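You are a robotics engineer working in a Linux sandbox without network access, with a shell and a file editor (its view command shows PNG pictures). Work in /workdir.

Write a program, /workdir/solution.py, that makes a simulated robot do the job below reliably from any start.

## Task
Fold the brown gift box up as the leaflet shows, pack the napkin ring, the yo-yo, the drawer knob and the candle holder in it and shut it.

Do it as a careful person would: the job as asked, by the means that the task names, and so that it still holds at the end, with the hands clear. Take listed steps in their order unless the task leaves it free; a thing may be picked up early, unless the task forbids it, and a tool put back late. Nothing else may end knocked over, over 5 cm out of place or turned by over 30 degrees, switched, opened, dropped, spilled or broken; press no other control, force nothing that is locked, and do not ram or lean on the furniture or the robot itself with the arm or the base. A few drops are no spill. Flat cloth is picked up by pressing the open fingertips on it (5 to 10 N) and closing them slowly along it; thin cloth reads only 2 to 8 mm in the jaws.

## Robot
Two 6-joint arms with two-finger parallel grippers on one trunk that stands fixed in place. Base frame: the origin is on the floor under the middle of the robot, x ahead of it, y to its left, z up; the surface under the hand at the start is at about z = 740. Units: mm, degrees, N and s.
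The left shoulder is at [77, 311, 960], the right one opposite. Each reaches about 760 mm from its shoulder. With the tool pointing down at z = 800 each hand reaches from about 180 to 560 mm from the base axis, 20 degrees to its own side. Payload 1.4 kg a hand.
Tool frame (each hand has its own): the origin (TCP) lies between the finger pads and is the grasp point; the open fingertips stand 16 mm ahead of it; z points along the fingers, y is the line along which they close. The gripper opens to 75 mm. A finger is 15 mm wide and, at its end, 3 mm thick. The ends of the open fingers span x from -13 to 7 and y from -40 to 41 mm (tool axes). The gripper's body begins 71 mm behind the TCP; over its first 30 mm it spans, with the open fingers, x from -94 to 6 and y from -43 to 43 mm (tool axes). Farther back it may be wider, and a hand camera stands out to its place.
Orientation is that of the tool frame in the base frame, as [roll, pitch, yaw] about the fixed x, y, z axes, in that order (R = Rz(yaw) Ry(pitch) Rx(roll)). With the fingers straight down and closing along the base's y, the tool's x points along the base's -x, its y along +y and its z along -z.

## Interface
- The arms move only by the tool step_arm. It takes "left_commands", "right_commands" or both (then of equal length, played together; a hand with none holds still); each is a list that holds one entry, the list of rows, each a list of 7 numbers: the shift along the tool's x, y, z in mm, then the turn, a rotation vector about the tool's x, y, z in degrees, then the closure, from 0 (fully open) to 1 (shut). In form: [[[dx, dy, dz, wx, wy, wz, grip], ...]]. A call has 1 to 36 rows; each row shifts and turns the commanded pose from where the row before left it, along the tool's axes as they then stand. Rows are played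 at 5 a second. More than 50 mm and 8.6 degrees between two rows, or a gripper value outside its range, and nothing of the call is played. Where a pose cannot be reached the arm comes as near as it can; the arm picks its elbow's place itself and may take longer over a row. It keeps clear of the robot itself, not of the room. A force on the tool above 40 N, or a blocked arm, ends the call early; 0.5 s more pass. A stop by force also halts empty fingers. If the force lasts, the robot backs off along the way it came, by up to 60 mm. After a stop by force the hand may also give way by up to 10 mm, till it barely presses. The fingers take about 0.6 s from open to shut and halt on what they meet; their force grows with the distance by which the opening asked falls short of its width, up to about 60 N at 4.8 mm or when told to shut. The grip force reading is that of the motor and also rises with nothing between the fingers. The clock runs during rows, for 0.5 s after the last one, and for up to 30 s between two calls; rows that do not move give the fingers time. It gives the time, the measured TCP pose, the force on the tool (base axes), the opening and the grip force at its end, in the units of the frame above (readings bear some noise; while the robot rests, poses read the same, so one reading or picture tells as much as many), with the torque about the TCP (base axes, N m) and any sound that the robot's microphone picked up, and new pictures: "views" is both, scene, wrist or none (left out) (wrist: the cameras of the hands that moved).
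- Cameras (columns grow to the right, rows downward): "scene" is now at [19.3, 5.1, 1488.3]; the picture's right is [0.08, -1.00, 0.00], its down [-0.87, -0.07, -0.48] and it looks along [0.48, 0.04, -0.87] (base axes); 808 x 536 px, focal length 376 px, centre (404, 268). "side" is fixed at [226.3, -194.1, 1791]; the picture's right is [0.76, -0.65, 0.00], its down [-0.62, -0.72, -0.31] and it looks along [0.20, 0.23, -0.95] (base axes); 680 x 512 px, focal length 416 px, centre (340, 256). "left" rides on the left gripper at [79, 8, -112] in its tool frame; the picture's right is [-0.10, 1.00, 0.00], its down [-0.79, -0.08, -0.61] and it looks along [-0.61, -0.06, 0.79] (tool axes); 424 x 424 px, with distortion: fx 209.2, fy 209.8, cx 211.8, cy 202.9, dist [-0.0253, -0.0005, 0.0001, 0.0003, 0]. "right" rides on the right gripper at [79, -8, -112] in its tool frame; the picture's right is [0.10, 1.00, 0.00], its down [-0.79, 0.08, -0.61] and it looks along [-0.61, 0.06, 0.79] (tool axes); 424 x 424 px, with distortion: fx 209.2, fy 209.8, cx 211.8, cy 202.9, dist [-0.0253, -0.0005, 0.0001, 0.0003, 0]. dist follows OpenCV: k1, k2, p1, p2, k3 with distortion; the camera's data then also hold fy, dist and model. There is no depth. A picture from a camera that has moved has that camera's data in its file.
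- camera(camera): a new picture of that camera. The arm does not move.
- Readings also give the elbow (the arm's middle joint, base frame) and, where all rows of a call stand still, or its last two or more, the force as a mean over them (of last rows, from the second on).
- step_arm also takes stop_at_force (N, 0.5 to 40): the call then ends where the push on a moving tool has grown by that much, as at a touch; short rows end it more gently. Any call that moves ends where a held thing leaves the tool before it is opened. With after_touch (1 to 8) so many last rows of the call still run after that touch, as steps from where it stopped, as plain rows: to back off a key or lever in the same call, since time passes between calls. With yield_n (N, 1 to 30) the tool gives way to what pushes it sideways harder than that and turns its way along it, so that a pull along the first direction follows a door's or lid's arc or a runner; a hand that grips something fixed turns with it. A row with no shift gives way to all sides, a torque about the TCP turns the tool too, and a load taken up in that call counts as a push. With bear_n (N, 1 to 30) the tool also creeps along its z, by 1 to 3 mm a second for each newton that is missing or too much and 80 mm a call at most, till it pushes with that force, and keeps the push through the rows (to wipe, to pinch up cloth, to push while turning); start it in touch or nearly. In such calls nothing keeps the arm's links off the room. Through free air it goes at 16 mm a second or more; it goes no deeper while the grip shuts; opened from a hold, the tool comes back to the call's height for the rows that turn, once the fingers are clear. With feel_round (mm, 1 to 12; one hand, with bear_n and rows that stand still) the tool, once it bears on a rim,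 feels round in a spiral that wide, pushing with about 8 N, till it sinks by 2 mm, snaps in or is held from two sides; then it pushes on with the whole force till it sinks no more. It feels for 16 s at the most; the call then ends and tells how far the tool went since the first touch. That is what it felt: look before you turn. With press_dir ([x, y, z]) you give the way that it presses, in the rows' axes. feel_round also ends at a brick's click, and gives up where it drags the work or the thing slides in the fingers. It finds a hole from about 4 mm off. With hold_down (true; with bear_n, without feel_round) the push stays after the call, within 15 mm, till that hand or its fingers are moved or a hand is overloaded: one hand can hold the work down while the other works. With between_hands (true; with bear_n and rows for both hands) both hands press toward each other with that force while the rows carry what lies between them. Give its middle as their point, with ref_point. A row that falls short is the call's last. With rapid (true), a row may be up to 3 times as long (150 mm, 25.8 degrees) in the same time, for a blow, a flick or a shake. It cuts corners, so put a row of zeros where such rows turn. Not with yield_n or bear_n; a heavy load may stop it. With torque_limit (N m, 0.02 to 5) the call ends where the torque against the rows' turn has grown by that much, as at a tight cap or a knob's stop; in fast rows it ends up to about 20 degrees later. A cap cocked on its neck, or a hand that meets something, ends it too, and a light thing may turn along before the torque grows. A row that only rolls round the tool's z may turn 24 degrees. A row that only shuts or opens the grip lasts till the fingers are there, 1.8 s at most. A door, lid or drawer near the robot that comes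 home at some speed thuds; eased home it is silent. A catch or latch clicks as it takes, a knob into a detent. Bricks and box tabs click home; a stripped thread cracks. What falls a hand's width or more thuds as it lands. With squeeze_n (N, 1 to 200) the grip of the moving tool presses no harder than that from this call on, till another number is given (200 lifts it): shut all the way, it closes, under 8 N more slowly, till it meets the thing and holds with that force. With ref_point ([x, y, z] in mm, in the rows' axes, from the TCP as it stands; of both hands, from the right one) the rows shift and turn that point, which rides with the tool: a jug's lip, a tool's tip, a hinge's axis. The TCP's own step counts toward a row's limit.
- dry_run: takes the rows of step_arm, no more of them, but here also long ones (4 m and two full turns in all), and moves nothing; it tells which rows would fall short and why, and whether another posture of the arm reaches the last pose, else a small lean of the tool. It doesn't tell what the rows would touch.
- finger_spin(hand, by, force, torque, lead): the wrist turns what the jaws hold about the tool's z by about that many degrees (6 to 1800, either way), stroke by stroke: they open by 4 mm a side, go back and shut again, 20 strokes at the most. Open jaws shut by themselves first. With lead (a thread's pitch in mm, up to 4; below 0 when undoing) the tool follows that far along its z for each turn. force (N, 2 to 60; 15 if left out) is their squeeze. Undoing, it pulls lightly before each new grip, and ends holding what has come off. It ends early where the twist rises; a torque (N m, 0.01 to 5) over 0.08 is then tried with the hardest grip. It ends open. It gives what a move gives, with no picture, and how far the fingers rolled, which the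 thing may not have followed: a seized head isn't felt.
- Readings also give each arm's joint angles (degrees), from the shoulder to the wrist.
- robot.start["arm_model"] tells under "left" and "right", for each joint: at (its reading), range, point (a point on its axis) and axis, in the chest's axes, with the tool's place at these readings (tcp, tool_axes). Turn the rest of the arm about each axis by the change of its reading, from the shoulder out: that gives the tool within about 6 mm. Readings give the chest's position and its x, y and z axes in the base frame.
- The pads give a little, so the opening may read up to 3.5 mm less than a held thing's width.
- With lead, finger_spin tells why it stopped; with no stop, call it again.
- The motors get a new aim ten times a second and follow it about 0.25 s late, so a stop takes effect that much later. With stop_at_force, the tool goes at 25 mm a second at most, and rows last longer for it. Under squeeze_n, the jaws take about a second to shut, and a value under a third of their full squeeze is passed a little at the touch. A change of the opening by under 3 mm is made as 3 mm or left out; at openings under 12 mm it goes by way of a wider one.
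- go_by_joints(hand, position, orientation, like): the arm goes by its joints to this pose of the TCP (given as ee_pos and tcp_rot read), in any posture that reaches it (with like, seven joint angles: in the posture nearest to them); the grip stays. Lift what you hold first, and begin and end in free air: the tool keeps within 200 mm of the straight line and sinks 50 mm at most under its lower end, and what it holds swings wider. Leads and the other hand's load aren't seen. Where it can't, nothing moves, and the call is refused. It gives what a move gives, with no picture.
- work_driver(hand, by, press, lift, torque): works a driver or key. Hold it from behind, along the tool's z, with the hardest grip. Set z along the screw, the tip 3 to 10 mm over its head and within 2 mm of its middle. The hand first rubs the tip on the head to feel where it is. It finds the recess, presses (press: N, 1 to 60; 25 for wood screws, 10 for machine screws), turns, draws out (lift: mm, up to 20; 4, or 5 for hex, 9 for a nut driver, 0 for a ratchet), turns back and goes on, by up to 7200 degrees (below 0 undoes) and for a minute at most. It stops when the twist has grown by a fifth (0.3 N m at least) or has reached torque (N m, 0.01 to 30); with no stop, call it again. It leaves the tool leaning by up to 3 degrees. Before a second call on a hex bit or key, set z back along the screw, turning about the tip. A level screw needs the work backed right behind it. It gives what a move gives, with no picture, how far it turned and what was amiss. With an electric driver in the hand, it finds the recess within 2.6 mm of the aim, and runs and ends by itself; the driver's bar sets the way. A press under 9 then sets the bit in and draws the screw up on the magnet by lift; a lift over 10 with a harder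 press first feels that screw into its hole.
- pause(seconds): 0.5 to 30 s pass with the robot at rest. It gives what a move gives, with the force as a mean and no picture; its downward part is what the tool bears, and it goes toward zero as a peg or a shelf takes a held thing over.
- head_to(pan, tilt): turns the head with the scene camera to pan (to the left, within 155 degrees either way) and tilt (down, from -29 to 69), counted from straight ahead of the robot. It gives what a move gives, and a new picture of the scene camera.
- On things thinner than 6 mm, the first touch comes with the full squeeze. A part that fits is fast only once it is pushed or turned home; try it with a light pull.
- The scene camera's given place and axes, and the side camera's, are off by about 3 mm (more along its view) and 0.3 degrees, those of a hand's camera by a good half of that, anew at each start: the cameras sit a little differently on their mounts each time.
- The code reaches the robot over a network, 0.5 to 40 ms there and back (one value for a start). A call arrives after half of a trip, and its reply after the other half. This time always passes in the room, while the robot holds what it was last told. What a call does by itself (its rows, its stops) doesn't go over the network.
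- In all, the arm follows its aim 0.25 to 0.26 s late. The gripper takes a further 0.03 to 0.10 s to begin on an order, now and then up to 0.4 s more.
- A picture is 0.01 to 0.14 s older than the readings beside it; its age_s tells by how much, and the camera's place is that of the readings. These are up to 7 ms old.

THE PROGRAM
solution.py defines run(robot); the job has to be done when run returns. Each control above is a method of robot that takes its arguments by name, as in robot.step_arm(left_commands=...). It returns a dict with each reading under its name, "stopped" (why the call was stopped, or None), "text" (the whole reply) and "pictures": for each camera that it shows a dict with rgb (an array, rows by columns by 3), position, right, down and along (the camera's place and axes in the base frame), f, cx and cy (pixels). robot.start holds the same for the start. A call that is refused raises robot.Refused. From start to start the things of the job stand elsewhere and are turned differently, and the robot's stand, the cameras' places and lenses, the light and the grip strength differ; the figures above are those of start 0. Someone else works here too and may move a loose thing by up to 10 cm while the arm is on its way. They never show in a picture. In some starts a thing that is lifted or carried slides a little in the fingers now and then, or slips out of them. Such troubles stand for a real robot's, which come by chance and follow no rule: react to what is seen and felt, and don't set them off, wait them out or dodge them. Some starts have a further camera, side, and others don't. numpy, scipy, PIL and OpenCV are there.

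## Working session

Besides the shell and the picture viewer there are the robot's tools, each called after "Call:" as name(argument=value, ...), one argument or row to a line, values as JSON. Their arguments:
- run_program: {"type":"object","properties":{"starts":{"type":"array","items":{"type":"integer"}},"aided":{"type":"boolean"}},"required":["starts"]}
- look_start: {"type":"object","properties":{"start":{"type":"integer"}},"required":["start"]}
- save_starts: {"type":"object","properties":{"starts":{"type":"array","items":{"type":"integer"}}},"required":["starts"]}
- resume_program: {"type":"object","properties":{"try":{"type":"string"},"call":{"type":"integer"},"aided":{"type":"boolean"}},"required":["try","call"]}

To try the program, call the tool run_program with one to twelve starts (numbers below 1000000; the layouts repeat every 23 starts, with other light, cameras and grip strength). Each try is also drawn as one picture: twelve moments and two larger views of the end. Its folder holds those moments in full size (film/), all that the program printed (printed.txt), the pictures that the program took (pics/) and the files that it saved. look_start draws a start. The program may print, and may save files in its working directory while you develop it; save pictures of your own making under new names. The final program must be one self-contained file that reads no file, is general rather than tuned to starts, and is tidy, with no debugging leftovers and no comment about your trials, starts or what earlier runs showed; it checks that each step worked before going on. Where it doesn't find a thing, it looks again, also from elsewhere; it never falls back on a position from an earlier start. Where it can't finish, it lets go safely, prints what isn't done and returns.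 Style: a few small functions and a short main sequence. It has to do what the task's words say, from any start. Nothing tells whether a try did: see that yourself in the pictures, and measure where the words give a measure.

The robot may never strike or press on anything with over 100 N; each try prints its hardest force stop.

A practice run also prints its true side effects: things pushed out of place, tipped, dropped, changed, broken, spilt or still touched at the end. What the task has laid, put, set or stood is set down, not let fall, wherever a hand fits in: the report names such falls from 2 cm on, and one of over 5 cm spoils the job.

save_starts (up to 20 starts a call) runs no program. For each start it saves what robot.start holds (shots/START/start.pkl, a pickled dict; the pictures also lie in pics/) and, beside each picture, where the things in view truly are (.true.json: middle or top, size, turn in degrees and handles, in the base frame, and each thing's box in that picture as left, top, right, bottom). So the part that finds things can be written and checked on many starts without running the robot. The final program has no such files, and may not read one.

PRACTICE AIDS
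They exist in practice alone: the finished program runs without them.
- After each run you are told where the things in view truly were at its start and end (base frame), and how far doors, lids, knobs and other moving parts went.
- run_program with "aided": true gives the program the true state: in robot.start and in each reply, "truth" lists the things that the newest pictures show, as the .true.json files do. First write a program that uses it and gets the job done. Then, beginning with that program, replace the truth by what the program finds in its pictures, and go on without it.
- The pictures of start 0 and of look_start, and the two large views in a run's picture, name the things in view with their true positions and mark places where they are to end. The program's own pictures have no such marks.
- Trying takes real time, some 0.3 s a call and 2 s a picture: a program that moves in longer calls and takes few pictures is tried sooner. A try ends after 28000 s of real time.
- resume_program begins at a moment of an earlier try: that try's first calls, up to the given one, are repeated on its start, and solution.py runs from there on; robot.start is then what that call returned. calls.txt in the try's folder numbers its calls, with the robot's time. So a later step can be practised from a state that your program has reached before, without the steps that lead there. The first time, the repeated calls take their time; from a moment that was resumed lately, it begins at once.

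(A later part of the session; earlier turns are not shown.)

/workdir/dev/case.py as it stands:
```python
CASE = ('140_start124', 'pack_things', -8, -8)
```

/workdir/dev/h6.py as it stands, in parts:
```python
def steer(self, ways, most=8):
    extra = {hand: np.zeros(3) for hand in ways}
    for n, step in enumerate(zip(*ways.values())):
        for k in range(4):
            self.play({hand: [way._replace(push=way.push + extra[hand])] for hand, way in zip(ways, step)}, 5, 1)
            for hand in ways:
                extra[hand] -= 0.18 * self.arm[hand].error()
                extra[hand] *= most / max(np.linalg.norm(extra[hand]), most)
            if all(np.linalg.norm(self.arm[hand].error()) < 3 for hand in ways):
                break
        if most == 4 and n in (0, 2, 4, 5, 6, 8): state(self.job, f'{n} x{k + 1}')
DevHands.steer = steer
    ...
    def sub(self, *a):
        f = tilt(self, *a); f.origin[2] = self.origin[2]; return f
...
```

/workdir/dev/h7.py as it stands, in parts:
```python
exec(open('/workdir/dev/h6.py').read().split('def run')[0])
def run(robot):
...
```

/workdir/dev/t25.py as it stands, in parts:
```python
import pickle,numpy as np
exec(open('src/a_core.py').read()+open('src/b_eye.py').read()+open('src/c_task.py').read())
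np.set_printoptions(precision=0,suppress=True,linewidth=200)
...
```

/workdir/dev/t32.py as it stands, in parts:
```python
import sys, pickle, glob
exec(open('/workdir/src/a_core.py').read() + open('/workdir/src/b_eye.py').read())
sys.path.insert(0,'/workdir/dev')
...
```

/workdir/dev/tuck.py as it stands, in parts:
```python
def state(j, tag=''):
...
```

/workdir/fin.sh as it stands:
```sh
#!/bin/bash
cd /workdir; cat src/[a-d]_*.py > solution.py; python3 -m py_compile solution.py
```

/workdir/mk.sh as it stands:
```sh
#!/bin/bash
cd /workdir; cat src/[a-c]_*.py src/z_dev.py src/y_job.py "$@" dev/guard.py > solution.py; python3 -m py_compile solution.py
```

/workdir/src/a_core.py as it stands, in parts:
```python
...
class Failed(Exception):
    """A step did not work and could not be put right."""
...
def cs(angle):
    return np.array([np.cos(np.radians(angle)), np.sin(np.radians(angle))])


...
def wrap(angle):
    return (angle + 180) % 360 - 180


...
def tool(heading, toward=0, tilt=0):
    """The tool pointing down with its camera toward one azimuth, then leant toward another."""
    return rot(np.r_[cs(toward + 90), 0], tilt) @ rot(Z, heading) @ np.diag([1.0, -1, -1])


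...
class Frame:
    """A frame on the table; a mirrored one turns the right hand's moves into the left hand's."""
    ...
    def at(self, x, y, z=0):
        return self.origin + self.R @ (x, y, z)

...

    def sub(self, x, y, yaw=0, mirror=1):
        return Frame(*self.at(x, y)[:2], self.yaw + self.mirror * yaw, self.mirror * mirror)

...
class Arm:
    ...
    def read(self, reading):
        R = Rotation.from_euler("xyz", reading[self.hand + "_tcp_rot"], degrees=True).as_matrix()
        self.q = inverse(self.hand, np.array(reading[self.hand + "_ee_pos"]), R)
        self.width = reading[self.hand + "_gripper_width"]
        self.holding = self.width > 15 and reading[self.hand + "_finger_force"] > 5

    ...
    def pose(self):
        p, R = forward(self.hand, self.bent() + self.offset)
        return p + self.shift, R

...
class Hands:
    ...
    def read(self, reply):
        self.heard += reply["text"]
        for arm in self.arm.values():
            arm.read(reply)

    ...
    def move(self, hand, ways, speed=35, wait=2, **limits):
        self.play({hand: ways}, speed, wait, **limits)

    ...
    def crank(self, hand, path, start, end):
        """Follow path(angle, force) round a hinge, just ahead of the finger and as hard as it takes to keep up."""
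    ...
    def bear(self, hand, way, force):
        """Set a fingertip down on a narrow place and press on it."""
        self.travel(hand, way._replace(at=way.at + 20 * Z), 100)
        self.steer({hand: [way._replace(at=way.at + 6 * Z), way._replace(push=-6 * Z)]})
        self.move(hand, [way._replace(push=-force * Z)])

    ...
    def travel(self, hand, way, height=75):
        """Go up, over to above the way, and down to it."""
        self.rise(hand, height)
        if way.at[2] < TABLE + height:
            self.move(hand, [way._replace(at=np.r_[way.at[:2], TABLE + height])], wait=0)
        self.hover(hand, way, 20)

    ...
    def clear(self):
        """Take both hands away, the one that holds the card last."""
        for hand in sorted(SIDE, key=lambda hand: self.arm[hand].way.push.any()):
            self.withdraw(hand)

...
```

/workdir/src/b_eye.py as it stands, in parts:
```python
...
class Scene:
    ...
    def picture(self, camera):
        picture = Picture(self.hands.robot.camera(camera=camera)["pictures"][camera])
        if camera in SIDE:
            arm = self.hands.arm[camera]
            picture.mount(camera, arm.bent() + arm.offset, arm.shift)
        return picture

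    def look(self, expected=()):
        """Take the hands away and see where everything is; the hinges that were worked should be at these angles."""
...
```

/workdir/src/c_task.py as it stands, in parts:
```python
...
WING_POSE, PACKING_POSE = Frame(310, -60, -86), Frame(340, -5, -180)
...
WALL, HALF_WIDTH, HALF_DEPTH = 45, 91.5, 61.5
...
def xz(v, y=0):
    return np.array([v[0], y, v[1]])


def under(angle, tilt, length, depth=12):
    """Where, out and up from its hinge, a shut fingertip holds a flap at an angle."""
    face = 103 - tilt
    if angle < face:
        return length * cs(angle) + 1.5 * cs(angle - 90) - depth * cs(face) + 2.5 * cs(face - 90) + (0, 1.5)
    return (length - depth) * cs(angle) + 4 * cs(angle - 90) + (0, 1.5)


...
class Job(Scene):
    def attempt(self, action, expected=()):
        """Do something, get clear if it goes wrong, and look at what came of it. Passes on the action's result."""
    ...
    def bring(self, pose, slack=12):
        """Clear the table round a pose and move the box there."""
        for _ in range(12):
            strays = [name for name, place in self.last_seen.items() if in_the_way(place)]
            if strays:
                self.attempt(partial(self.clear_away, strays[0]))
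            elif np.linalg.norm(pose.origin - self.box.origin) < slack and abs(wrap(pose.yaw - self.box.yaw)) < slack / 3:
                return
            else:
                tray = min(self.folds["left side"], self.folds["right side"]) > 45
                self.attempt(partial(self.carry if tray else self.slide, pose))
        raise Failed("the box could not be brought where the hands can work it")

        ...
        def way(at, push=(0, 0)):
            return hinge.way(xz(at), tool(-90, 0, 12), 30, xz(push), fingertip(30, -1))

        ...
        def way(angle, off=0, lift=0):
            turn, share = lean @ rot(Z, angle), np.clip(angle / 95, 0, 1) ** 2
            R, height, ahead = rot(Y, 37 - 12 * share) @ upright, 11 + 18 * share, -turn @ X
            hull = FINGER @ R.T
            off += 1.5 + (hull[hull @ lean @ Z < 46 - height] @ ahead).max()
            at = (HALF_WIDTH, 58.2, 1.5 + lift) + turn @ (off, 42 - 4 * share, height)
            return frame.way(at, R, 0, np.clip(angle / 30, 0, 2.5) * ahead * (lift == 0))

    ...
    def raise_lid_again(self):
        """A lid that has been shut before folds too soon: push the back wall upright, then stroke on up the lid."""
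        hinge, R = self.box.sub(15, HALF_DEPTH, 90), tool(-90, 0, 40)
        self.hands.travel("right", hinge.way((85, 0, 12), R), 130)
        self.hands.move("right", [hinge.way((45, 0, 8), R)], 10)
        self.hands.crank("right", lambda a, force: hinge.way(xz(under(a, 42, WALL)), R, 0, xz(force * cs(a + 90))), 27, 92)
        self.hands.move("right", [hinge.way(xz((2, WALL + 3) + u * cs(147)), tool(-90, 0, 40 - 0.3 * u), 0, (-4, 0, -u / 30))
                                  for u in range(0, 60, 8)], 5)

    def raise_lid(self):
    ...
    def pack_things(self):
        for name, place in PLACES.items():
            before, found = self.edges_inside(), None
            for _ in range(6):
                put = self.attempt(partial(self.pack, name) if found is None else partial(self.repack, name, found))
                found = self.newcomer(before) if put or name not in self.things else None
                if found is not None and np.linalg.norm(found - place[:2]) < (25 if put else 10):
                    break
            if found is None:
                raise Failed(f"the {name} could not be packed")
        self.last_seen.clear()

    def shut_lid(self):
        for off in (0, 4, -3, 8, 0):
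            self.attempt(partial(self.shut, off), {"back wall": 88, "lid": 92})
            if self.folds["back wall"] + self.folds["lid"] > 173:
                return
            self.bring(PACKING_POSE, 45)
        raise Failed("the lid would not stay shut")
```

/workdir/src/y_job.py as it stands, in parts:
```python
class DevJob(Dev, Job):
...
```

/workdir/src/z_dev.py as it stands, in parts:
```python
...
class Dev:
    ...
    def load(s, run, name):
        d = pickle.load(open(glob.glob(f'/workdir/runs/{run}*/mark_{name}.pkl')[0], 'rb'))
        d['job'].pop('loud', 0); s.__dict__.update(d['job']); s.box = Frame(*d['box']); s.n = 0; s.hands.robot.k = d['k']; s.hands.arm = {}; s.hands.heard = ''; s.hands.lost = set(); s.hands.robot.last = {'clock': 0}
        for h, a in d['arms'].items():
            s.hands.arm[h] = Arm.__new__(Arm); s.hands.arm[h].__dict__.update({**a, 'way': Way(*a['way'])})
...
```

```bash
cd /workdir && cat > dev/h8.py <<'EOF'
exec(open('/workdir/dev/h6.py').read().split('def run')[0])
def run(robot):
    j = DevJob(robot); j.load(CASE[0], CASE[1]); H = j.hands; box = j.box; H.quiet = False; j.picture('scene'); j.look()
    anchor = j.box.way((-30, -54, 50), tool(0, -85, 68)); H.bear('left', anchor, 20); j.picture('left')
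    hinge, R = j.box.sub(15, HALF_DEPTH, 90), tool(-90, 0, 40)
    H.travel("right", hinge.way((85, 0, 12), R), 130); state(j, 'down')
    H.move("right", [hinge.way((45, 0, 8), R)], 10); state(j, 'under')
    H.crank("right", lambda a, force: hinge.way(xz(under(a, 42, WALL)), R, 0, xz(force * cs(a + 90))), 27, 92); state(j, 'cranked')
    for u in range(0, 60, 8):
        H.move("right", [hinge.way(xz((2, WALL + 3) + u * cs(147)), tool(-90, 0, 40 - 0.3 * u), 0, (-4, 0, -u / 30))], 5, 1)
        if u % 16 == 8: state(j, f'u{u}')
    j.picture('left')
EOF
echo "CASE = ('156_start124', 'c682', 0, 0)" > dev/case.py; ./mk.sh dev/case.py dev/tuck.py dev/h8.py
```

```text
(no output)
```

Call:
resume_program(
  try="156_start124",
  call=682,
  aided=true,
)

```text
start 124: the program ran to its end; ended at 1260 s after 44 calls; force stops 0; side effects: gift box back is still touched; gift box roll is still touched; picture: runs/157_start124/film.png
truly, at the start (base frame, mm): brown gift box middle [408.0, -135.0, 741.0], turned -64.0 degrees; napkin ring middle [454.0, 169.0, 754.0], turned 12.0 degrees; brown gift box inside top [409.0, -134.0, 743.0], turned -64.0 degrees; yo-yo middle [358.0, 172.0, 754.0], turned 93.0 degrees; drawer knob middle [327.0, -356.0, 753.0], turned -112.0 degrees; candle holder middle [425.0, -428.0, 753.0], turned -164.0 degrees; brown gift box left front ear middle [280.0, -70.0, 741.0], turned to -0.0 degrees (shut 90.0, open 0.0); brown gift box left side middle [358.0, -32.0, 741.0], turned to 0.0 degrees (shut 90.0, open 0.0); brown gift box inner wall middle [286.0, -194.0, 741.0], turned to 0.0 degrees (shut 90.0, open 0.0); brown gift box left back ear middle [433.0, 4.0, 741.0], turned to 0.0 degrees (shut 90.0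, open 0.0); brown gift box wall top middle [309.0, -183.0, 741.0], turned to -0.0 degrees (shut 90.0, open 0.0); brown gift box right front ear middle [379.0, -276.0, 741.0], turned to -0.0 degrees (shut 90.0, open 0.0); brown gift box front wall middle [332.0, -172.0, 741.0], turned to -0.0 degrees (shut 90.0, open 0.0); brown gift box right side middle [457.0, -238.0, 741.0], turned to 0.0 degrees (shut 90.0, open 0.0); brown gift box back wall middle [484.0, -98.0, 741.0], turned to -0.0 degrees (shut 90.0, open 0.0); brown gift box left lid wing middle [512.0, 30.0, 741.0], turned to 0.0 degrees (shut 90.0, open 0.0)
truly, at the end (base frame, mm): brown gift box middle [333.0, -4.0, 749.0], turned 178.0 degrees; napkin ring middle [320.0, 17.0, 762.0], turned -45.0 degrees; brown gift box inside top [333.0, -6.0, 751.0], turned 178.0 degrees; yo-yo middle [281.0, -10.0, 766.0], turned 140.0 degrees; drawer knob middle [376.0, 14.0, 761.0], turned -175.0 degrees; candle holder middle [349.0, -32.0, 767.0], turned 135.0 degrees; brown gift box wall top middle [335.0, 58.0, 786.0], turned to 94.3 degrees (shut 90.0, open 0.0); brown gift box back wall middle [330.0, -62.0, 779.0], turned to 90.6 degrees (shut 90.0, open 0.0); brown gift box front wall middle [335.0, 59.0, 764.0], turned to 90.6 degrees (shut 90.0, open 0.0); brown gift box inner wall middle [335.0, 52.0, 764.0], turned to 84.8 degrees (shut 90.0, open 0.0); brown gift box lid middle [332.0, -18.0, 840.0], turned to 38.6 degrees (shut 90.0, open 0.0); brown gift box right back ear middle [264.0, -56.0, 778.0], turned to 91.1 degrees (shut 90.0, open 0.0); brown gift box left back ear middle [396.0, -61.0, 778.0], turned to 91.1 degrees (shut 90.0, open 0.0); brown gift box lid flap middle [335.0, 41.0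, 880.0], turned to 42.4 degrees (shut 90.0, open 0.0); brown gift box right front ear middle [272.0, 59.0, 764.0], turned to 90.7 degrees (shut 90.0, open 0.0); brown gift box right lid wing middle [249.0, -2.0, 831.0], turned to 103.0 degrees (shut 90.0, open 0.0)
truly, parts that move: brown gift box left front ear turns from 90 (shut) to 0 (open) degrees: -0 at the start, -0 to -0 on the way, -0 at the end; brown gift box left side turns from 90 (shut) to 0 (open) degrees: 0 at the start, 0 to 89.8 on the way, 89.8 at the end; brown gift box inner wall turns from 90 (shut) to 0 (open) degrees: 0 at the start, 0 to 91.5 on the way, 84.8 at the end; brown gift box left back ear turns from 90 (shut) to 0 (open) degrees: 0 at the start, 0 to 91.1 on the way, 91.1 at the end; brown gift box wall top turns from 90 (shut) to 0 (open) degrees: -0 at the start, -0 to 95.1 on the way, 94.3 at the end; brown gift box right front ear turns from 90 (shut) to 0 (open) degrees: -0 at the start, -0 to 90.7 on the way, 90.7 at the end; brown gift box front wall turns from 90 (shut) to 0 (open) degrees: -0 at the start, -0 to 90.6 on the way, 90.6 at the end; brown gift box right side turns from 90 (shut) to 0 (open) degrees: 0 at the start, 0 to 89.8 on the way, 89.8 at the end
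```

```bash
cd /workdir && cat runs/157_start124/log.txt | cut -c1-230; ls runs/157_start124/snap*
```

```text
   #1 [338.  -8. 180.] (0.4 1.5 0.2) WT=85/95 IW=94/84 []
1233 l bear<run [-33. -54.  47.] e [-3.  0. -3.] F [ 1. -0. 17.] w0.0 
   hover error r [-5.  0. -3.]
    down #4 B38 A-18 Fnan edge(nan,nan) tip(147,9) along nan off nan e [-5.  0. -3.] push [0. 0. 0.] F [-0.  1. -3.] box [336.  -9.] -180 clr 202
1241 r run<run [ 19. 109.   4.] e [ 4.  3. -4.] F [-0.  0.  2.] w0.0 
    under #6 B38 A-18 Fnan edge(nan,nan) tip(109,4) along nan off nan e [ 4.  3. -4.] push [0. 0. 0.] F [-0.  0.  2.] box [336.  -9.] -180 clr 170
   crank 27+7:3 52-1:1 69-1:1 77-1:1 80-2:2 84-2:2 86-3:3 88-2:3
    cranked #8 B86 A34 Fnan edge(nan,nan) tip(65,33) along nan off nan e [-1.  1. -2.] push [-1. -3.  1.] F [-0.  2. -3.] box [335.  -9.] -180 clr 122
1252 r run<run [11. 63. 44.] e [-4. -0. -4.] F [ 0.  3. -4.] w0.0 
1254 r run<run [11. 61. 47.] e [-4.  4. -6.] F [-0.  4. -3.] w0.0 
    u8 #9 B91 A40 F42 edge(-48,139) tip(61,47) along -84 off -76 e [-4.  4. -6.] push [-0. -4. -0.] F [-0.  4. -3.] box [335.  -8.] -180 clr 117
1255 r run<run [12. 60. 48.] e [-3. 10. -9.] F [-0.  6. -3.] w0.0 
1256 r run<run [13. 58. 49.] e [ -2.  15. -12.] F [ 0.  7. -2.] w0.0 
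    u24 #10 B92 A40 F42 edge(-49,138) tip(58,49) along -81 off -75 e [ -2.  15. -12.] push [-0. -4. -1.] F [ 0.  7. -2.] box [335.  -7.] 179 clr 115
1257 r run<run [14. 56. 51.] e [ -1.  19. -15.] F [-1.  8. -3.] w0.0 
1258 r run<run [15. 53. 53.] e [  0.  24. -16.] F [-0.  8. -2.] w0.0 
    u40 #11 B92 A41 F42 edge(-52,136) tip(53,53) along -77 off -70 e [  0.  24. -16.] push [-0. -4. -1.] F [-0.  8. -2.] box [333.  -5.] 178 clr 114
1259 r run<run [16. 51. 59.] e [  1.  27. -16.] F [ 1. 11.  2.] w0.0 
1260 r run<run [16. 50. 60.] e [  1.  33. -18.] F [ 2. 11.  1.] w0.0 
    u56 #12 B94 A43 F42 edge(-55,133) tip(50,60) along -74 off -63 e [  1.  33. -18.] push [-0. -4. -2.] F [ 2. 11.  1.] box [333.  -4.] 178 clr 113
runs/157_start124/snap000_scene.pkl
runs/157_start124/snap001_scene.pkl
runs/157_start124/snap002_left.pkl
runs/157_start124/snap003_right.pkl
runs/157_start124/snap004_scene.pkl
runs/157_start124/snap005_right.pkl
runs/157_start124/snap006_scene.pkl
runs/157_start124/snap007_right.pkl
runs/157_start124/snap008_scene.pkl
runs/157_start124/snap009_right.pkl
runs/157_start124/snap010_right.pkl
runs/157_start124/snap011_right.pkl
runs/157_start124/snap012_right.pkl
runs/157_start124/snap013_left.pkl
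```

```bash
cd /workdir && sed -n '/^class Scene/,$p' src/b_eye.py
```

```text
class Scene:
    """What the cameras have shown of the box and of the things."""

    def __init__(self, hands):
        self.hands, self.box, self.view, self.table = hands, None, None, None
        self.things, self.last_seen = {}, {}
        self.folds, self.loose = dict.fromkeys(list(PANELS)[1:], 0), set()

    def picture(self, camera):
        picture = Picture(self.hands.robot.camera(camera=camera)["pictures"][camera])
        if camera in SIDE:
            arm = self.hands.arm[camera]
            picture.mount(camera, arm.bent() + arm.offset, arm.shift)
        return picture

    def look(self, expected=()):
        """Take the hands away and see where everything is; the hinges that were worked should be at these angles."""
        self.hands.clear()
        self.folds.update(expected)
        self.loose.update(expected)
        doubt = {name: 100 if name in expected else 4 for name in PANELS if name in self.loose}
        for pan, tilt in GAZES:
            picture = self.picture("scene")
            agreement, box, folds = BoxView(picture).find(self.box, self.folds, doubt)
            if agreement > 0.75:
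                self.box, self.folds, self.view, self.table = box, folds, picture, ThingView(picture)
                self.things = self.table.on_table(box, folds)
                self.last_seen.update(self.things)
                return
            self.hands.robot.head_to(pan=pan, tilt=tilt)
        raise Failed("the box is not to be seen")

    def find(self, name):
        """Where a thing lies on the table; the hands' cameras look where the head's cannot."""
        for x, y in ((255, 200), (255, 450), (430, 420)):
            for hand in SIDE:
                if name not in self.things:
                    self.hands.move(hand, [Way(np.array([x, y * SIDE[hand], TABLE + 180]), tool(180), 75)])
                    for camera in (hand, "scene"):
                        self.things = {**ThingView(self.picture(camera)).on_table(self.box, self.folds), **self.things}
                    self.hands.withdraw(hand)
        self.last_seen.update(self.things)
        if name not in self.things:
            raise Failed(f"the {name} is not to be seen")
        return self.things[name]

    def edges_inside(self):
        """How sharply the colour changes over the box's floor, one pixel a millimetre."""
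        x, y = np.meshgrid(np.arange(-90, 91), np.arange(-60, 61))
        pixels = self.view.project(self.box.origin + np.dstack([x, y, np.full(x.shape, 20)]) @ self.box.R.T)
        inside = cv2.remap(self.view.colour, pixels.astype("f4") - 0.5, None, cv2.INTER_LINEAR)
        return np.linalg.norm(np.dstack(np.gradient(inside, axis=(0, 1))), axis=2)

    def newcomer(self, before):
        """Where in the box a thing lies that was not among the edges seen before, if there is one."""
        new = ramp(self.edges_inside() - cv2.dilate(before, np.ones((5, 5))), 0, 0.06) ** 2
        score = cv2.filter2D(new, -1, disc(27) + disc(27, 22) / 3, borderType=cv2.BORDER_CONSTANT)
        if score.max() > 0.2:
            return np.argwhere(score > 0.9 * score.max()).mean(0)[::-1] - (90, 60)
```

```bash
cd /workdir && python3 - <<'EOF'
p='src/c_task.py'; s=open(p).read()
s=s.replace('''        self.hands.move("right", [hinge.way(xz((2, WALL + 3) + u * cs(147)), tool(-90, 0, 40 - 0.3 * u), 0, (-4, 0, -u / 30))
                                  for u in range(0, 60, 8)], 5)
''','''        stroke = [(6, WALL + 5), *((4, WALL + 18) + u * cs(155) for u in range(0, 51, 10))]
        self.hands.steer({"right": [hinge.way(xz(at), tool(-90, 0, 40 + at[0] / 3), 0, -X) for at in stroke]}, 4)
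''')
s=s.replace('''            elif np.linalg.norm(pose.origin - self.box.origin) < slack and abs(wrap(pose.yaw - self.box.yaw)) < slack / 3:
''','''            elif self.box.near(pose, slack):
''')
s=s.replace('''                raise Failed(f"the {name} could not be packed")
        self.last_seen.clear()
''','''                raise Failed(f"the {name} could not be packed")
''')
s=s.replace('''            self.bring(PACKING_POSE, 45)
''','''            if not self.box.near(PACKING_POSE, 45):
                self.attempt(partial(self.carry, PACKING_POSE))
''')
open(p,'w').write(s)
p='src/a_core.py'; s=open(p).read()
s=s.replace('''    def sub(self, x, y, yaw=0, mirror=1):
''','''    def near(self, other, slack):
        return np.linalg.norm(other.origin - self.origin) < slack and abs(wrap(other.yaw - self.yaw)) < slack / 3

    def sub(self, x, y, yaw=0, mirror=1):
''')
open(p,'w').write(s)
EOF
cat > dev/h8.py <<'EOF'
exec(open('/workdir/dev/h6.py').read().split('def run')[0].replace('n in (0, 2, 4, 5, 6, 8)', 'n % 2 == 0'))
def run(robot):
    j = DevJob(robot); j.load(CASE[0], CASE[1]); H = j.hands; j.picture('scene'); j.look()
    tuck, sub0 = j.tuck_flap, Frame.sub
    def sub(self, *a):
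        f = sub0(self, *a); f.origin[2] = self.origin[2]; return f
    def bad(_, off):
        box = j.box
        j.box = box.sub(0, CASE[2]); j.box.origin[2] += CASE[3]; Frame.sub = sub
        try: tuck(off)
        finally: j.box = box; Frame.sub = sub0
    DevJob.tuck_flap = bad
    j.attempt(partial(j.shut, CASE[4]), {"back wall": 88, "lid": 92})
EOF
echo "CASE = ('156_start124', 'c682', -8, -8, 4)" > dev/case.py; ./mk.sh dev/case.py dev/tuck.py dev/h8.py
```

```text
(no output)
```

Call:
resume_program(
  try="156_start124",
  call=682,
  aided=true,
)

```text
start 124: the program ran to its end; ended at 1329 s after 95 calls; force stops 0; side effects: none; picture: runs/158_start124/film.png
truly, at the start (base frame, mm): brown gift box middle [408.0, -135.0, 741.0], turned -64.0 degrees; napkin ring middle [454.0, 169.0, 754.0], turned 12.0 degrees; brown gift box inside top [409.0, -134.0, 743.0], turned -64.0 degrees; yo-yo middle [358.0, 172.0, 754.0], turned 93.0 degrees; drawer knob middle [327.0, -356.0, 753.0], turned -112.0 degrees; candle holder middle [425.0, -428.0, 753.0], turned -164.0 degrees; brown gift box left front ear middle [280.0, -70.0, 741.0], turned to -0.0 degrees (shut 90.0, open 0.0); brown gift box left side middle [358.0, -32.0, 741.0], turned to 0.0 degrees (shut 90.0, open 0.0); brown gift box inner wall middle [286.0, -194.0, 741.0], turned to 0.0 degrees (shut 90.0, open 0.0); brown gift box left back ear middle [433.0, 4.0, 741.0], turned to 0.0 degrees (shut 90.0, open 0.0); brown gift box wall top middle [309.0, -183.0, 741.0], turned to -0.0 degrees (shut 90.0, open 0.0); brown gift box right front ear middle [379.0, -276.0, 741.0], turned to -0.0 degrees (shut 90.0, open 0.0); brown gift box front wall middle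 [332.0, -172.0, 741.0], turned to -0.0 degrees (shut 90.0, open 0.0); brown gift box right side middle [457.0, -238.0, 741.0], turned to 0.0 degrees (shut 90.0, open 0.0); brown gift box back wall middle [484.0, -98.0, 741.0], turned to -0.0 degrees (shut 90.0, open 0.0); brown gift box left lid wing middle [512.0, 30.0, 741.0], turned to 0.0 degrees (shut 90.0, open 0.0)
truly, at the end (base frame, mm): brown gift box middle [341.0, 9.0, 741.0], turned -180.0 degrees; napkin ring middle [328.0, 27.0, 757.0], turned -43.0 degrees; brown gift box inside top [342.0, 7.0, 743.0], turned -180.0 degrees; yo-yo middle [290.0, -2.0, 757.0], turned 143.0 degrees; drawer knob middle [384.0, 27.0, 756.0], turned -173.0 degrees; candle holder middle [359.0, -20.0, 756.0], turned 138.0 degrees; brown gift box wall top middle [341.0, 67.0, 786.0], turned to 95.0 degrees (shut 90.0, open 0.0); brown gift box front wall middle [341.0, 71.0, 764.0], turned to 89.4 degrees (shut 90.0, open 0.0); brown gift box inner wall middle [341.0, 63.0, 764.0], turned to 84.1 degrees (shut 90.0, open 0.0); brown gift box lid flap middle [341.0, 59.0, 762.0], turned to 83.6 degrees (shut 90.0, open 0.0); brown gift box back wall middle [342.0, -54.0, 764.0], turned to 87.5 degrees (shut 90.0, open 0.0); brown gift box right back ear middle [276.0, -50.0, 764.0], turned to 89.4 degrees (shut 90.0, open 0.0); brown gift box left back ear middle [408.0, -50.0, 764.0], turned to 89.4 degrees (shut 90.0, open 0.0); box leaflet middle [711.0, 282.0, 873.0], turned -74.0 degrees; brown gift box lid middle [342.0, 2.0, 783.0], turned to 95.9 degrees (shut 90.0, open 0.0); brown gift box right side middle [250.0, 8.0, 764.0], turned to 89.8 degrees (shut 90.0, open 0.0)
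truly, parts that move: brown gift box left front ear turns from 90 (shut) to 0 (open) degrees: -0 at the start, -0 to -0 on the way, -0 at the end; brown gift box left side turns from 90 (shut) to 0 (open) degrees: 0 at the start, 0 to 89.8 on the way, 89.8 at the end; brown gift box inner wall turns from 90 (shut) to 0 (open) degrees: 0 at the start, 0 to 84.1 on the way, 84.1 at the end; brown gift box left back ear turns from 90 (shut) to 0 (open) degrees: 0 at the start, 0 to 89.4 on the way, 89.4 at the end; brown gift box wall top turns from 90 (shut) to 0 (open) degrees: -0 at the start, -0 to 95.1 on the way, 95 at the end; brown gift box right front ear turns from 90 (shut) to 0 (open) degrees: -0 at the start, -0 to 89.7 on the way, 89.6 at the end; brown gift box front wall turns from 90 (shut) to 0 (open) degrees: -0 at the start, -0 to 89.6 on the way, 89.4 at the end; brown gift box right side turns from 90 (shut) to 0 (open) degrees: 0 at the start, 0 to 89.8 on the way, 89.8 at the end
```

```bash
cd /workdir && cat $(ls -d runs/* | tail -1)/log.txt | cut -c1-230
```

```text
   #1 [338.  -8. 180.] (0.3 1.6 0.2) WT=85/95 IW=94/84 []
0s c684 shut 4
   hover error l [ 5.  2. -2.]
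   hover error r [ 4.  1. -4.]
   crank 27+7:3 52-1:1 69-0:1 77-1:1 81-2:2 85-2:2 87-2:3 87-2:3
    0 x4 #3 B79 A28 Fnan edge(nan,nan) tip(70,47) along nan off nan e [ 2.  2. -3.] push [-1. -3.  3.] F [-2. -0. -3.] box [336.  -9.] -180 clr 127
    2 x4 #4 B74 A39 F42 edge(-34,139) tip(59,65) along -67 off -59 e [ 6.  3. -3.] push [-0. -1. -1.] F [ 1.  1. -0.] box [335.  -8.] -180 clr 120
    4 x4 #5 B81 A48 F42 edge(-52,122) tip(40,75) along -55 off -47 e [ 4.  2. -1.] push [-0. -1. -0.] F [ 1.  2. -1.] box [335.  -8.] -180 clr 104
    6 x4 #6 B84 A54 F42 edge(-63,108) tip(19,83) along -41 off -35 e [-2. -2. -2.] push [-1. -2.  2.] F [1. 2. 0.] box [335.  -8.] -180 clr 86
    0 x4 #7 B89 A63 F43 edge(-74,89) tip(-55,107) along 14 off 13 e [-1.  1. -1.] push [ 1. -1.  0.] F [2. 3. 0.] box [335.  -8.] -180 clr 35
    2 x1 #8 B84 A66 F53 edge(-70,75) tip(-52,96) along 11 off 10 e [-0. -1. -2.] push [ 1.  1. -0.] F [2. 2. 1.] box [335.  -8.] -180 clr 32
    4 x3 #9 B84 A66 F77 edge(-60,62) tip(-45,89) along 6 off 4 e [-1. -2. -1.] push [ 2.  5. -0.] F [-0. -1.  2.] box [335.  -8.] -180 clr 34
    6 x2 #10 B85 A71 F97 edge(-50,46) tip(-43,75) along 7 off -0 e [-1.  1.  1.] push [ 2.  7. -1.] F [ 0. -2.  2.] box [335.  -8.] -180 clr 20
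    8 x1 #11 B87 A81 F98 edge(-49,28) tip(-45,59) along 6 off -3 e [-0.  2. -0.] push [3. 7. 0.] F [ 1. -1.  3.] box [335.  -9.] -180 clr -3
   #12 [343.   6. 181.] (0.3 -2.4 0.6) WT=85/95 IW=94/84 BW=98/88 LID=96/96 F=50/84 []
```

```bash
cd /workdir && ./fin.sh && cp solution.py dev/final_v4.py && grep -nE "trial|debug|truth|open\(|pickle|log\(" solution.py; python3 -m pyflakes solution.py 2>/dev/null; awk 'length>130' solution.py | wc -l; wc -l solution.py
```

```text
442:        self.tan = np.log(rgb[..., 1] / rgb[..., 2]) + 0.25 * np.log(rgb[..., 1])
443:        self.colour = np.log(rgb) @ np.array([[1, 0, 0], [-1, 1, 1], [0, -1, 0]], "f4")  # red, yellow, light
0
1274 solution.py
```

Call:
run_program(
  starts=[134,135,136,137,138,139,140,141,142,143,147,151],
)

```text
start 134: the program ran to its end; ended at 1146 s after 603 calls; force stops 0; side effects: none; picture: runs/159_start134/film.png
truly, at the start (base frame, mm): brown gift box middle [347.0, -32.0, 741.0], turned -79.0 degrees; napkin ring middle [329.0, 215.0, 754.0], turned -133.0 degrees; brown gift box inside top [349.0, -31.0, 743.0], turned -79.0 degrees; yo-yo middle [467.0, 254.0, 754.0], turned -50.0 degrees; drawer knob middle [250.0, -196.0, 753.0], turned -14.0 degrees; candle holder middle [285.0, -392.0, 753.0], turned -139.0 degrees; brown gift box right side middle [369.0, -144.0, 741.0], turned to 0.0 degrees (shut 90.0, open 0.0); brown gift box right front ear middle [284.0, -160.0, 741.0], turned to -0.0 degrees (shut 90.0, open 0.0); brown gift box right back ear middle [451.0, -128.0, 741.0], turned to 0.0 degrees (shut 90.0, open 0.0); brown gift box left side middle [325.0, 80.0, 741.0], turned to 0.0 degrees (shut 90.0, open 0.0); brown gift box left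 front ear middle [240.0, 64.0, 741.0], turned to -0.0 degrees (shut 90.0, open 0.0); brown gift box left back ear middle [408.0, 96.0, 741.0], turned to 0.0 degrees (shut 90.0, open 0.0); brown gift box front wall middle [264.0, -48.0, 741.0], turned to -0.0 degrees (shut 90.0, open 0.0); brown gift box wall top middle [239.0, -53.0, 741.0], turned to -0.0 degrees (shut 90.0, open 0.0); brown gift box back wall middle [430.0, -16.0, 741.0], turned to -0.0 degrees (shut 90.0, open 0.0); brown gift box inner wall middle [214.0, -58.0, 741.0], turned to 0.0 degrees (shut 90.0, open 0.0)
truly, at the end (base frame, mm): brown gift box middle [345.0, 1.0, 741.0], turned 180.0 degrees; napkin ring middle [335.0, 18.0, 757.0], turned 173.0 degrees; brown gift box inside top [345.0, -1.0, 743.0], turned 180.0 degrees; yo-yo middle [291.0, -10.0, 757.0], turned -7.0 degrees; drawer knob middle [392.0, 15.0, 756.0], turned -78.0 degrees; candle holder middle [372.0, -18.0, 756.0], turned 173.0 degrees; box leaflet middle [653.0, 342.0, 873.0], turned -80.0 degrees; brown gift box wall top middle [346.0, 59.0, 787.0], turned to 89.6 degrees (shut 90.0, open 0.0); brown gift box front wall middle [346.0, 63.0, 764.0], turned to 89.3 degrees (shut 90.0, open 0.0); brown gift box right front ear middle [282.0, 60.0, 764.0], turned to 89.6 degrees (shut 90.0, open 0.0); brown gift box back wall middle [345.0, -62.0, 764.0], turned to 87.2 degrees (shut 90.0, open 0.0); brown gift box right back ear middle [278.0, -57.0, 764.0], turned to 89.3 degrees (shut 90.0, open 0.0); brown gift box inner wall middle [346.0, 55.0, 764.0], turned to 89.5 degrees (shut 90.0, open 0.0); brown gift box lid flap middle [346.0, 51.0, 769.0], turned to 86.9 degrees (shut 90.0, open 0.0); brown gift box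 left front ear middle [409.0, 59.0, 764.0], turned to 89.6 degrees (shut 90.0, open 0.0); brown gift box left back ear middle [411.0, -58.0, 764.0], turned to 89.3 degrees (shut 90.0, open 0.0)
truly, parts that move: brown gift box right side turns from 90 (shut) to 0 (open) degrees: 0 at the start, -0.1 to 138.9 on the way, 89.1 at the end; brown gift box right front ear turns from 90 (shut) to 0 (open) degrees: -0 at the start, -9.1 to 162.9 on the way, 89.6 at the end; brown gift box right back ear turns from 90 (shut) to 0 (open) degrees: 0 at the start, -9.1 to 167.7 on the way, 89.3 at the end; brown gift box left side turns from 90 (shut) to 0 (open) degrees: 0 at the start, -0.1 to 142.3 on the way, 89.1 at the end; brown gift box left front ear turns from 90 (shut) to 0 (open) degrees: -0 at the start, -16.7 to 161.6 on the way, 89.6 at the end; brown gift box left back ear turns from 90 (shut) to 0 (open) degrees: 0 at the start, -16.7 to 170.2 on the way, 89.3 at the end; brown gift box front wall turns from 90 (shut) to 0 (open) degrees: -0 at the start, -0 to 90.5 on the way, 89.3 at the end; brown gift box wall top turns from 90 (shut) to 0 (open) degrees: -0 at the start, -0 to 97.6 on the way, 89.6 at the end
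The box is folded, packed and shut.

start 135: the program ran to its end; ended at 1187 s after 628 calls; force stops 0; side effects: none; picture: runs/159_start135/film.png
truly, at the start (base frame, mm): brown gift box middle [410.0, 46.0, 741.0], turned -82.0 degrees; napkin ring middle [365.0, 392.0, 754.0], turned -90.0 degrees; brown gift box inside top [412.0, 46.0, 743.0], turned -82.0 degrees; yo-yo middle [322.0, 256.0, 754.0], turned -3.0 degrees; drawer knob middle [495.0, -138.0, 753.0], turned 19.0 degrees; candle holder middle [278.0, -195.0, 753.0], turned -155.0 degrees; brown gift box left side middle [395.0, 159.0, 741.0], turned to 0.0 degrees (shut 90.0, open 0.0); brown gift box left front ear middle [309.0, 147.0, 741.0], turned to -0.0 degrees (shut 90.0, open 0.0); brown gift box left back ear middle [478.0, 170.0, 741.0], turned to 0.0 degrees (shut 90.0, open 0.0); brown gift box right front ear middle [339.0, -79.0, 741.0], turned to -0.0 degrees (shut 90.0, open 0.0); brown gift box inner wall middle [276.0, 28.0, 741.0], turned to 0.0 degrees (shut 90.0, open 0.0); brown gift box wall top middle [301.0, 31.0, 741.0], turned to -0.0 degrees (shut 90.0, open 0.0); brown gift box front wall middle [326.0, 35.0, 741.0], turned to -0.0 degrees (shut 90.0, open 0.0); brown gift box left lid wing middle [561.0, 170.0, 741.0], turned to 0.0 degrees (shut 90.0, open 0.0); brown gift box back wall middle [493.0, 57.0, 741.0], turned to -0.0 degrees (shut 90.0, open 0.0); brown gift box right side middle [425.0, -67.0, 741.0], turned to 0.0 degrees (shut 90.0, open 0.0)
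truly, at the end (base frame, mm): brown gift box middle [340.0, -5.0, 741.0], turned -179.0 degrees; napkin ring middle [328.0, 13.0, 757.0], turned -143.0 degrees; brown gift box inside top [340.0, -7.0, 743.0], turned -179.0 degrees; yo-yo middle [287.0, -20.0, 757.0], turned 45.0 degrees; drawer knob middle [381.0, 14.0, 756.0], turned -41.0 degrees; candle holder middle [360.0, -32.0, 756.0], turned 162.0 degrees; brown gift box back wall middle [341.0, -68.0, 764.0], turned to 87.3 degrees (shut 90.0, open 0.0); brown gift box right back ear middle [275.0, -64.0, 764.0], turned to 89.3 degrees (shut 90.0, open 0.0); brown gift box wall top middle [340.0, 54.0, 787.0], turned to 88.7 degrees (shut 90.0, open 0.0); box leaflet middle [694.0, 416.0, 873.0], turned -85.0 degrees; brown gift box front wall middle [340.0, 57.0, 764.0], turned to 89.3 degrees (shut 90.0, open 0.0); brown gift box left back ear middle [407.0, -63.0, 764.0], turned to 89.3 degrees (shut 90.0, open 0.0); brown gift box inner wall middle [340.0, 50.0, 765.0], turned to 90.4 degrees (shut 90.0, open 0.0); brown gift box lid flap middle [340.0, 45.0, 767.0], turned to 86.0 degrees (shut 90.0, open 0.0); brown gift box left front ear middle [403.0, 54.0, 764.0], turned to 89.6 degrees (shut 90.0, open 0.0); brown gift box lid middle [340.0, -12.0, 786.0], turned to 93.5 degrees (shut 90.0, open 0.0)
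truly, parts that move: brown gift box left side turns from 90 (shut) to 0 (open) degrees: 0 at the start, -0.1 to 142.1 on the way, 89.3 at the end; brown gift box left front ear turns from 90 (shut) to 0 (open) degrees: -0 at the start, -16.3 to 161.4 on the way, 89.6 at the end; brown gift box left back ear turns from 90 (shut) to 0 (open) degrees: 0 at the start, -16.3 to 166.7 on the way, 89.3 at the end; brown gift box right front ear turns from 90 (shut) to 0 (open) degrees: -0 at the start, -12.9 to 160.1 on the way, 89.6 at the end; brown gift box inner wall turns from 90 (shut) to 0 (open) degrees: 0 at the start, -0.5 to 107.6 on the way, 90.4 at the end; brown gift box wall top turns from 90 (shut) to 0 (open) degrees: -0 at the start, -0.8 to 97.9 on the way, 88.7 at the end; brown gift box front wall turns from 90 (shut) to 0 (open) degrees: -0 at the start, -0 to 90.5 on the way, 89.3 at the end; brown gift box left lid wing turns from 90 (shut) to 0 (open) degrees: 0 at the start, 0 to 172 on the way, 102.3 at the end
The box is folded, packed and shut.

start 136: the program ran to its end; ended at 1203 s after 644 calls; force stops 0; side effects: none; picture: runs/159_start136/film.png
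truly, at the start (base frame, mm): brown gift box middle [390.0, -171.0, 741.0], turned -105.0 degrees; napkin ring middle [578.0, 11.0, 754.0], turned 1.0 degrees; brown gift box inside top [391.0, -172.0, 743.0], turned -105.0 degrees; yo-yo middle [322.0, 119.0, 754.0], turned -9.0 degrees; drawer knob middle [320.0, -382.0, 753.0], turned -176.0 degrees; candle holder middle [575.0, -422.0, 753.0], turned -13.0 degrees; brown gift box left front ear middle [336.0, -39.0, 741.0], turned to -0.0 degrees (shut 90.0, open 0.0); brown gift box inner wall middle [259.0, -136.0, 741.0], turned to -0.0 degrees (shut 90.0, open 0.0); brown gift box wall top middle [283.0, -143.0, 741.0], turned to -0.0 degrees (shut 90.0, open 0.0); brown gift box front wall middle [308.0, -149.0, 741.0], turned to -0.0 degrees (shut 90.0, open 0.0); brown gift box left side middle [420.0, -61.0, 741.0], turned to 0.0 degrees (shut 90.0, open 0.0); brown gift box right front ear middle [276.0, -259.0, 741.0], turned to -0.0 degrees (shut 90.0, open 0.0); brown gift box right side middle [360.0, -282.0, 741.0], turned to 0.0 degrees (shut 90.0, open 0.0); brown gift box left back ear middle [500.0, -83.0, 741.0], turned to 0.0 degrees (shut 90.0, open 0.0); brown gift box right back ear middle [441.0, -303.0, 741.0], turned to 0.0 degrees (shut 90.0, open 0.0); brown gift box back wall middle [471.0, -193.0, 741.0], turned to -0.0 degrees (shut 90.0, open 0.0)
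truly, at the end (base frame, mm): brown gift box middle [345.0, -6.0, 741.0], turned -179.0 degrees; napkin ring middle [326.0, 12.0, 765.0], turned 39.0 degrees; yo-yo middle [292.0, -21.0, 757.0], turned 33.0 degrees; drawer knob middle [385.0, 18.0, 756.0], turned 122.0 degrees; candle holder middle [366.0, -28.0, 756.0], turned -78.0 degrees; brown gift box wall top middle [344.0, 52.0, 787.0], turned to 83.5 degrees (shut 90.0, open 0.0); brown gift box back wall middle [345.0, -69.0, 764.0], turned to 87.0 degrees (shut 90.0, open 0.0); brown gift box front wall middle [344.0, 56.0, 764.0], turned to 89.4 degrees (shut 90.0, open 0.0); brown gift box right front ear middle [281.0, 52.0, 765.0], turned to 89.6 degrees (shut 90.0, open 0.0); brown gift box inner wall middle [344.0, 48.0, 765.0], turned to 95.5 degrees (shut 90.0, open 0.0); brown gift box lid flap middle [344.0, 44.0, 773.0], turned to 88.5 degrees (shut 90.0, open 0.0); brown gift box left back ear middle [412.0, -64.0, 764.0], turned to 89.3 degrees (shut 90.0, open 0.0); brown gift box left front ear middle [407.0, 53.0, 764.0], turned to 89.6 degrees (shut 90.0, open 0.0); brown gift box lid middle [345.0, -14.0, 789.0], turned to 90.6 degrees (shut 90.0, open 0.0); brown gift box right lid wing middle [260.0, -11.0, 773.0], turned to 99.4 degrees (shut 90.0, open 0.0)
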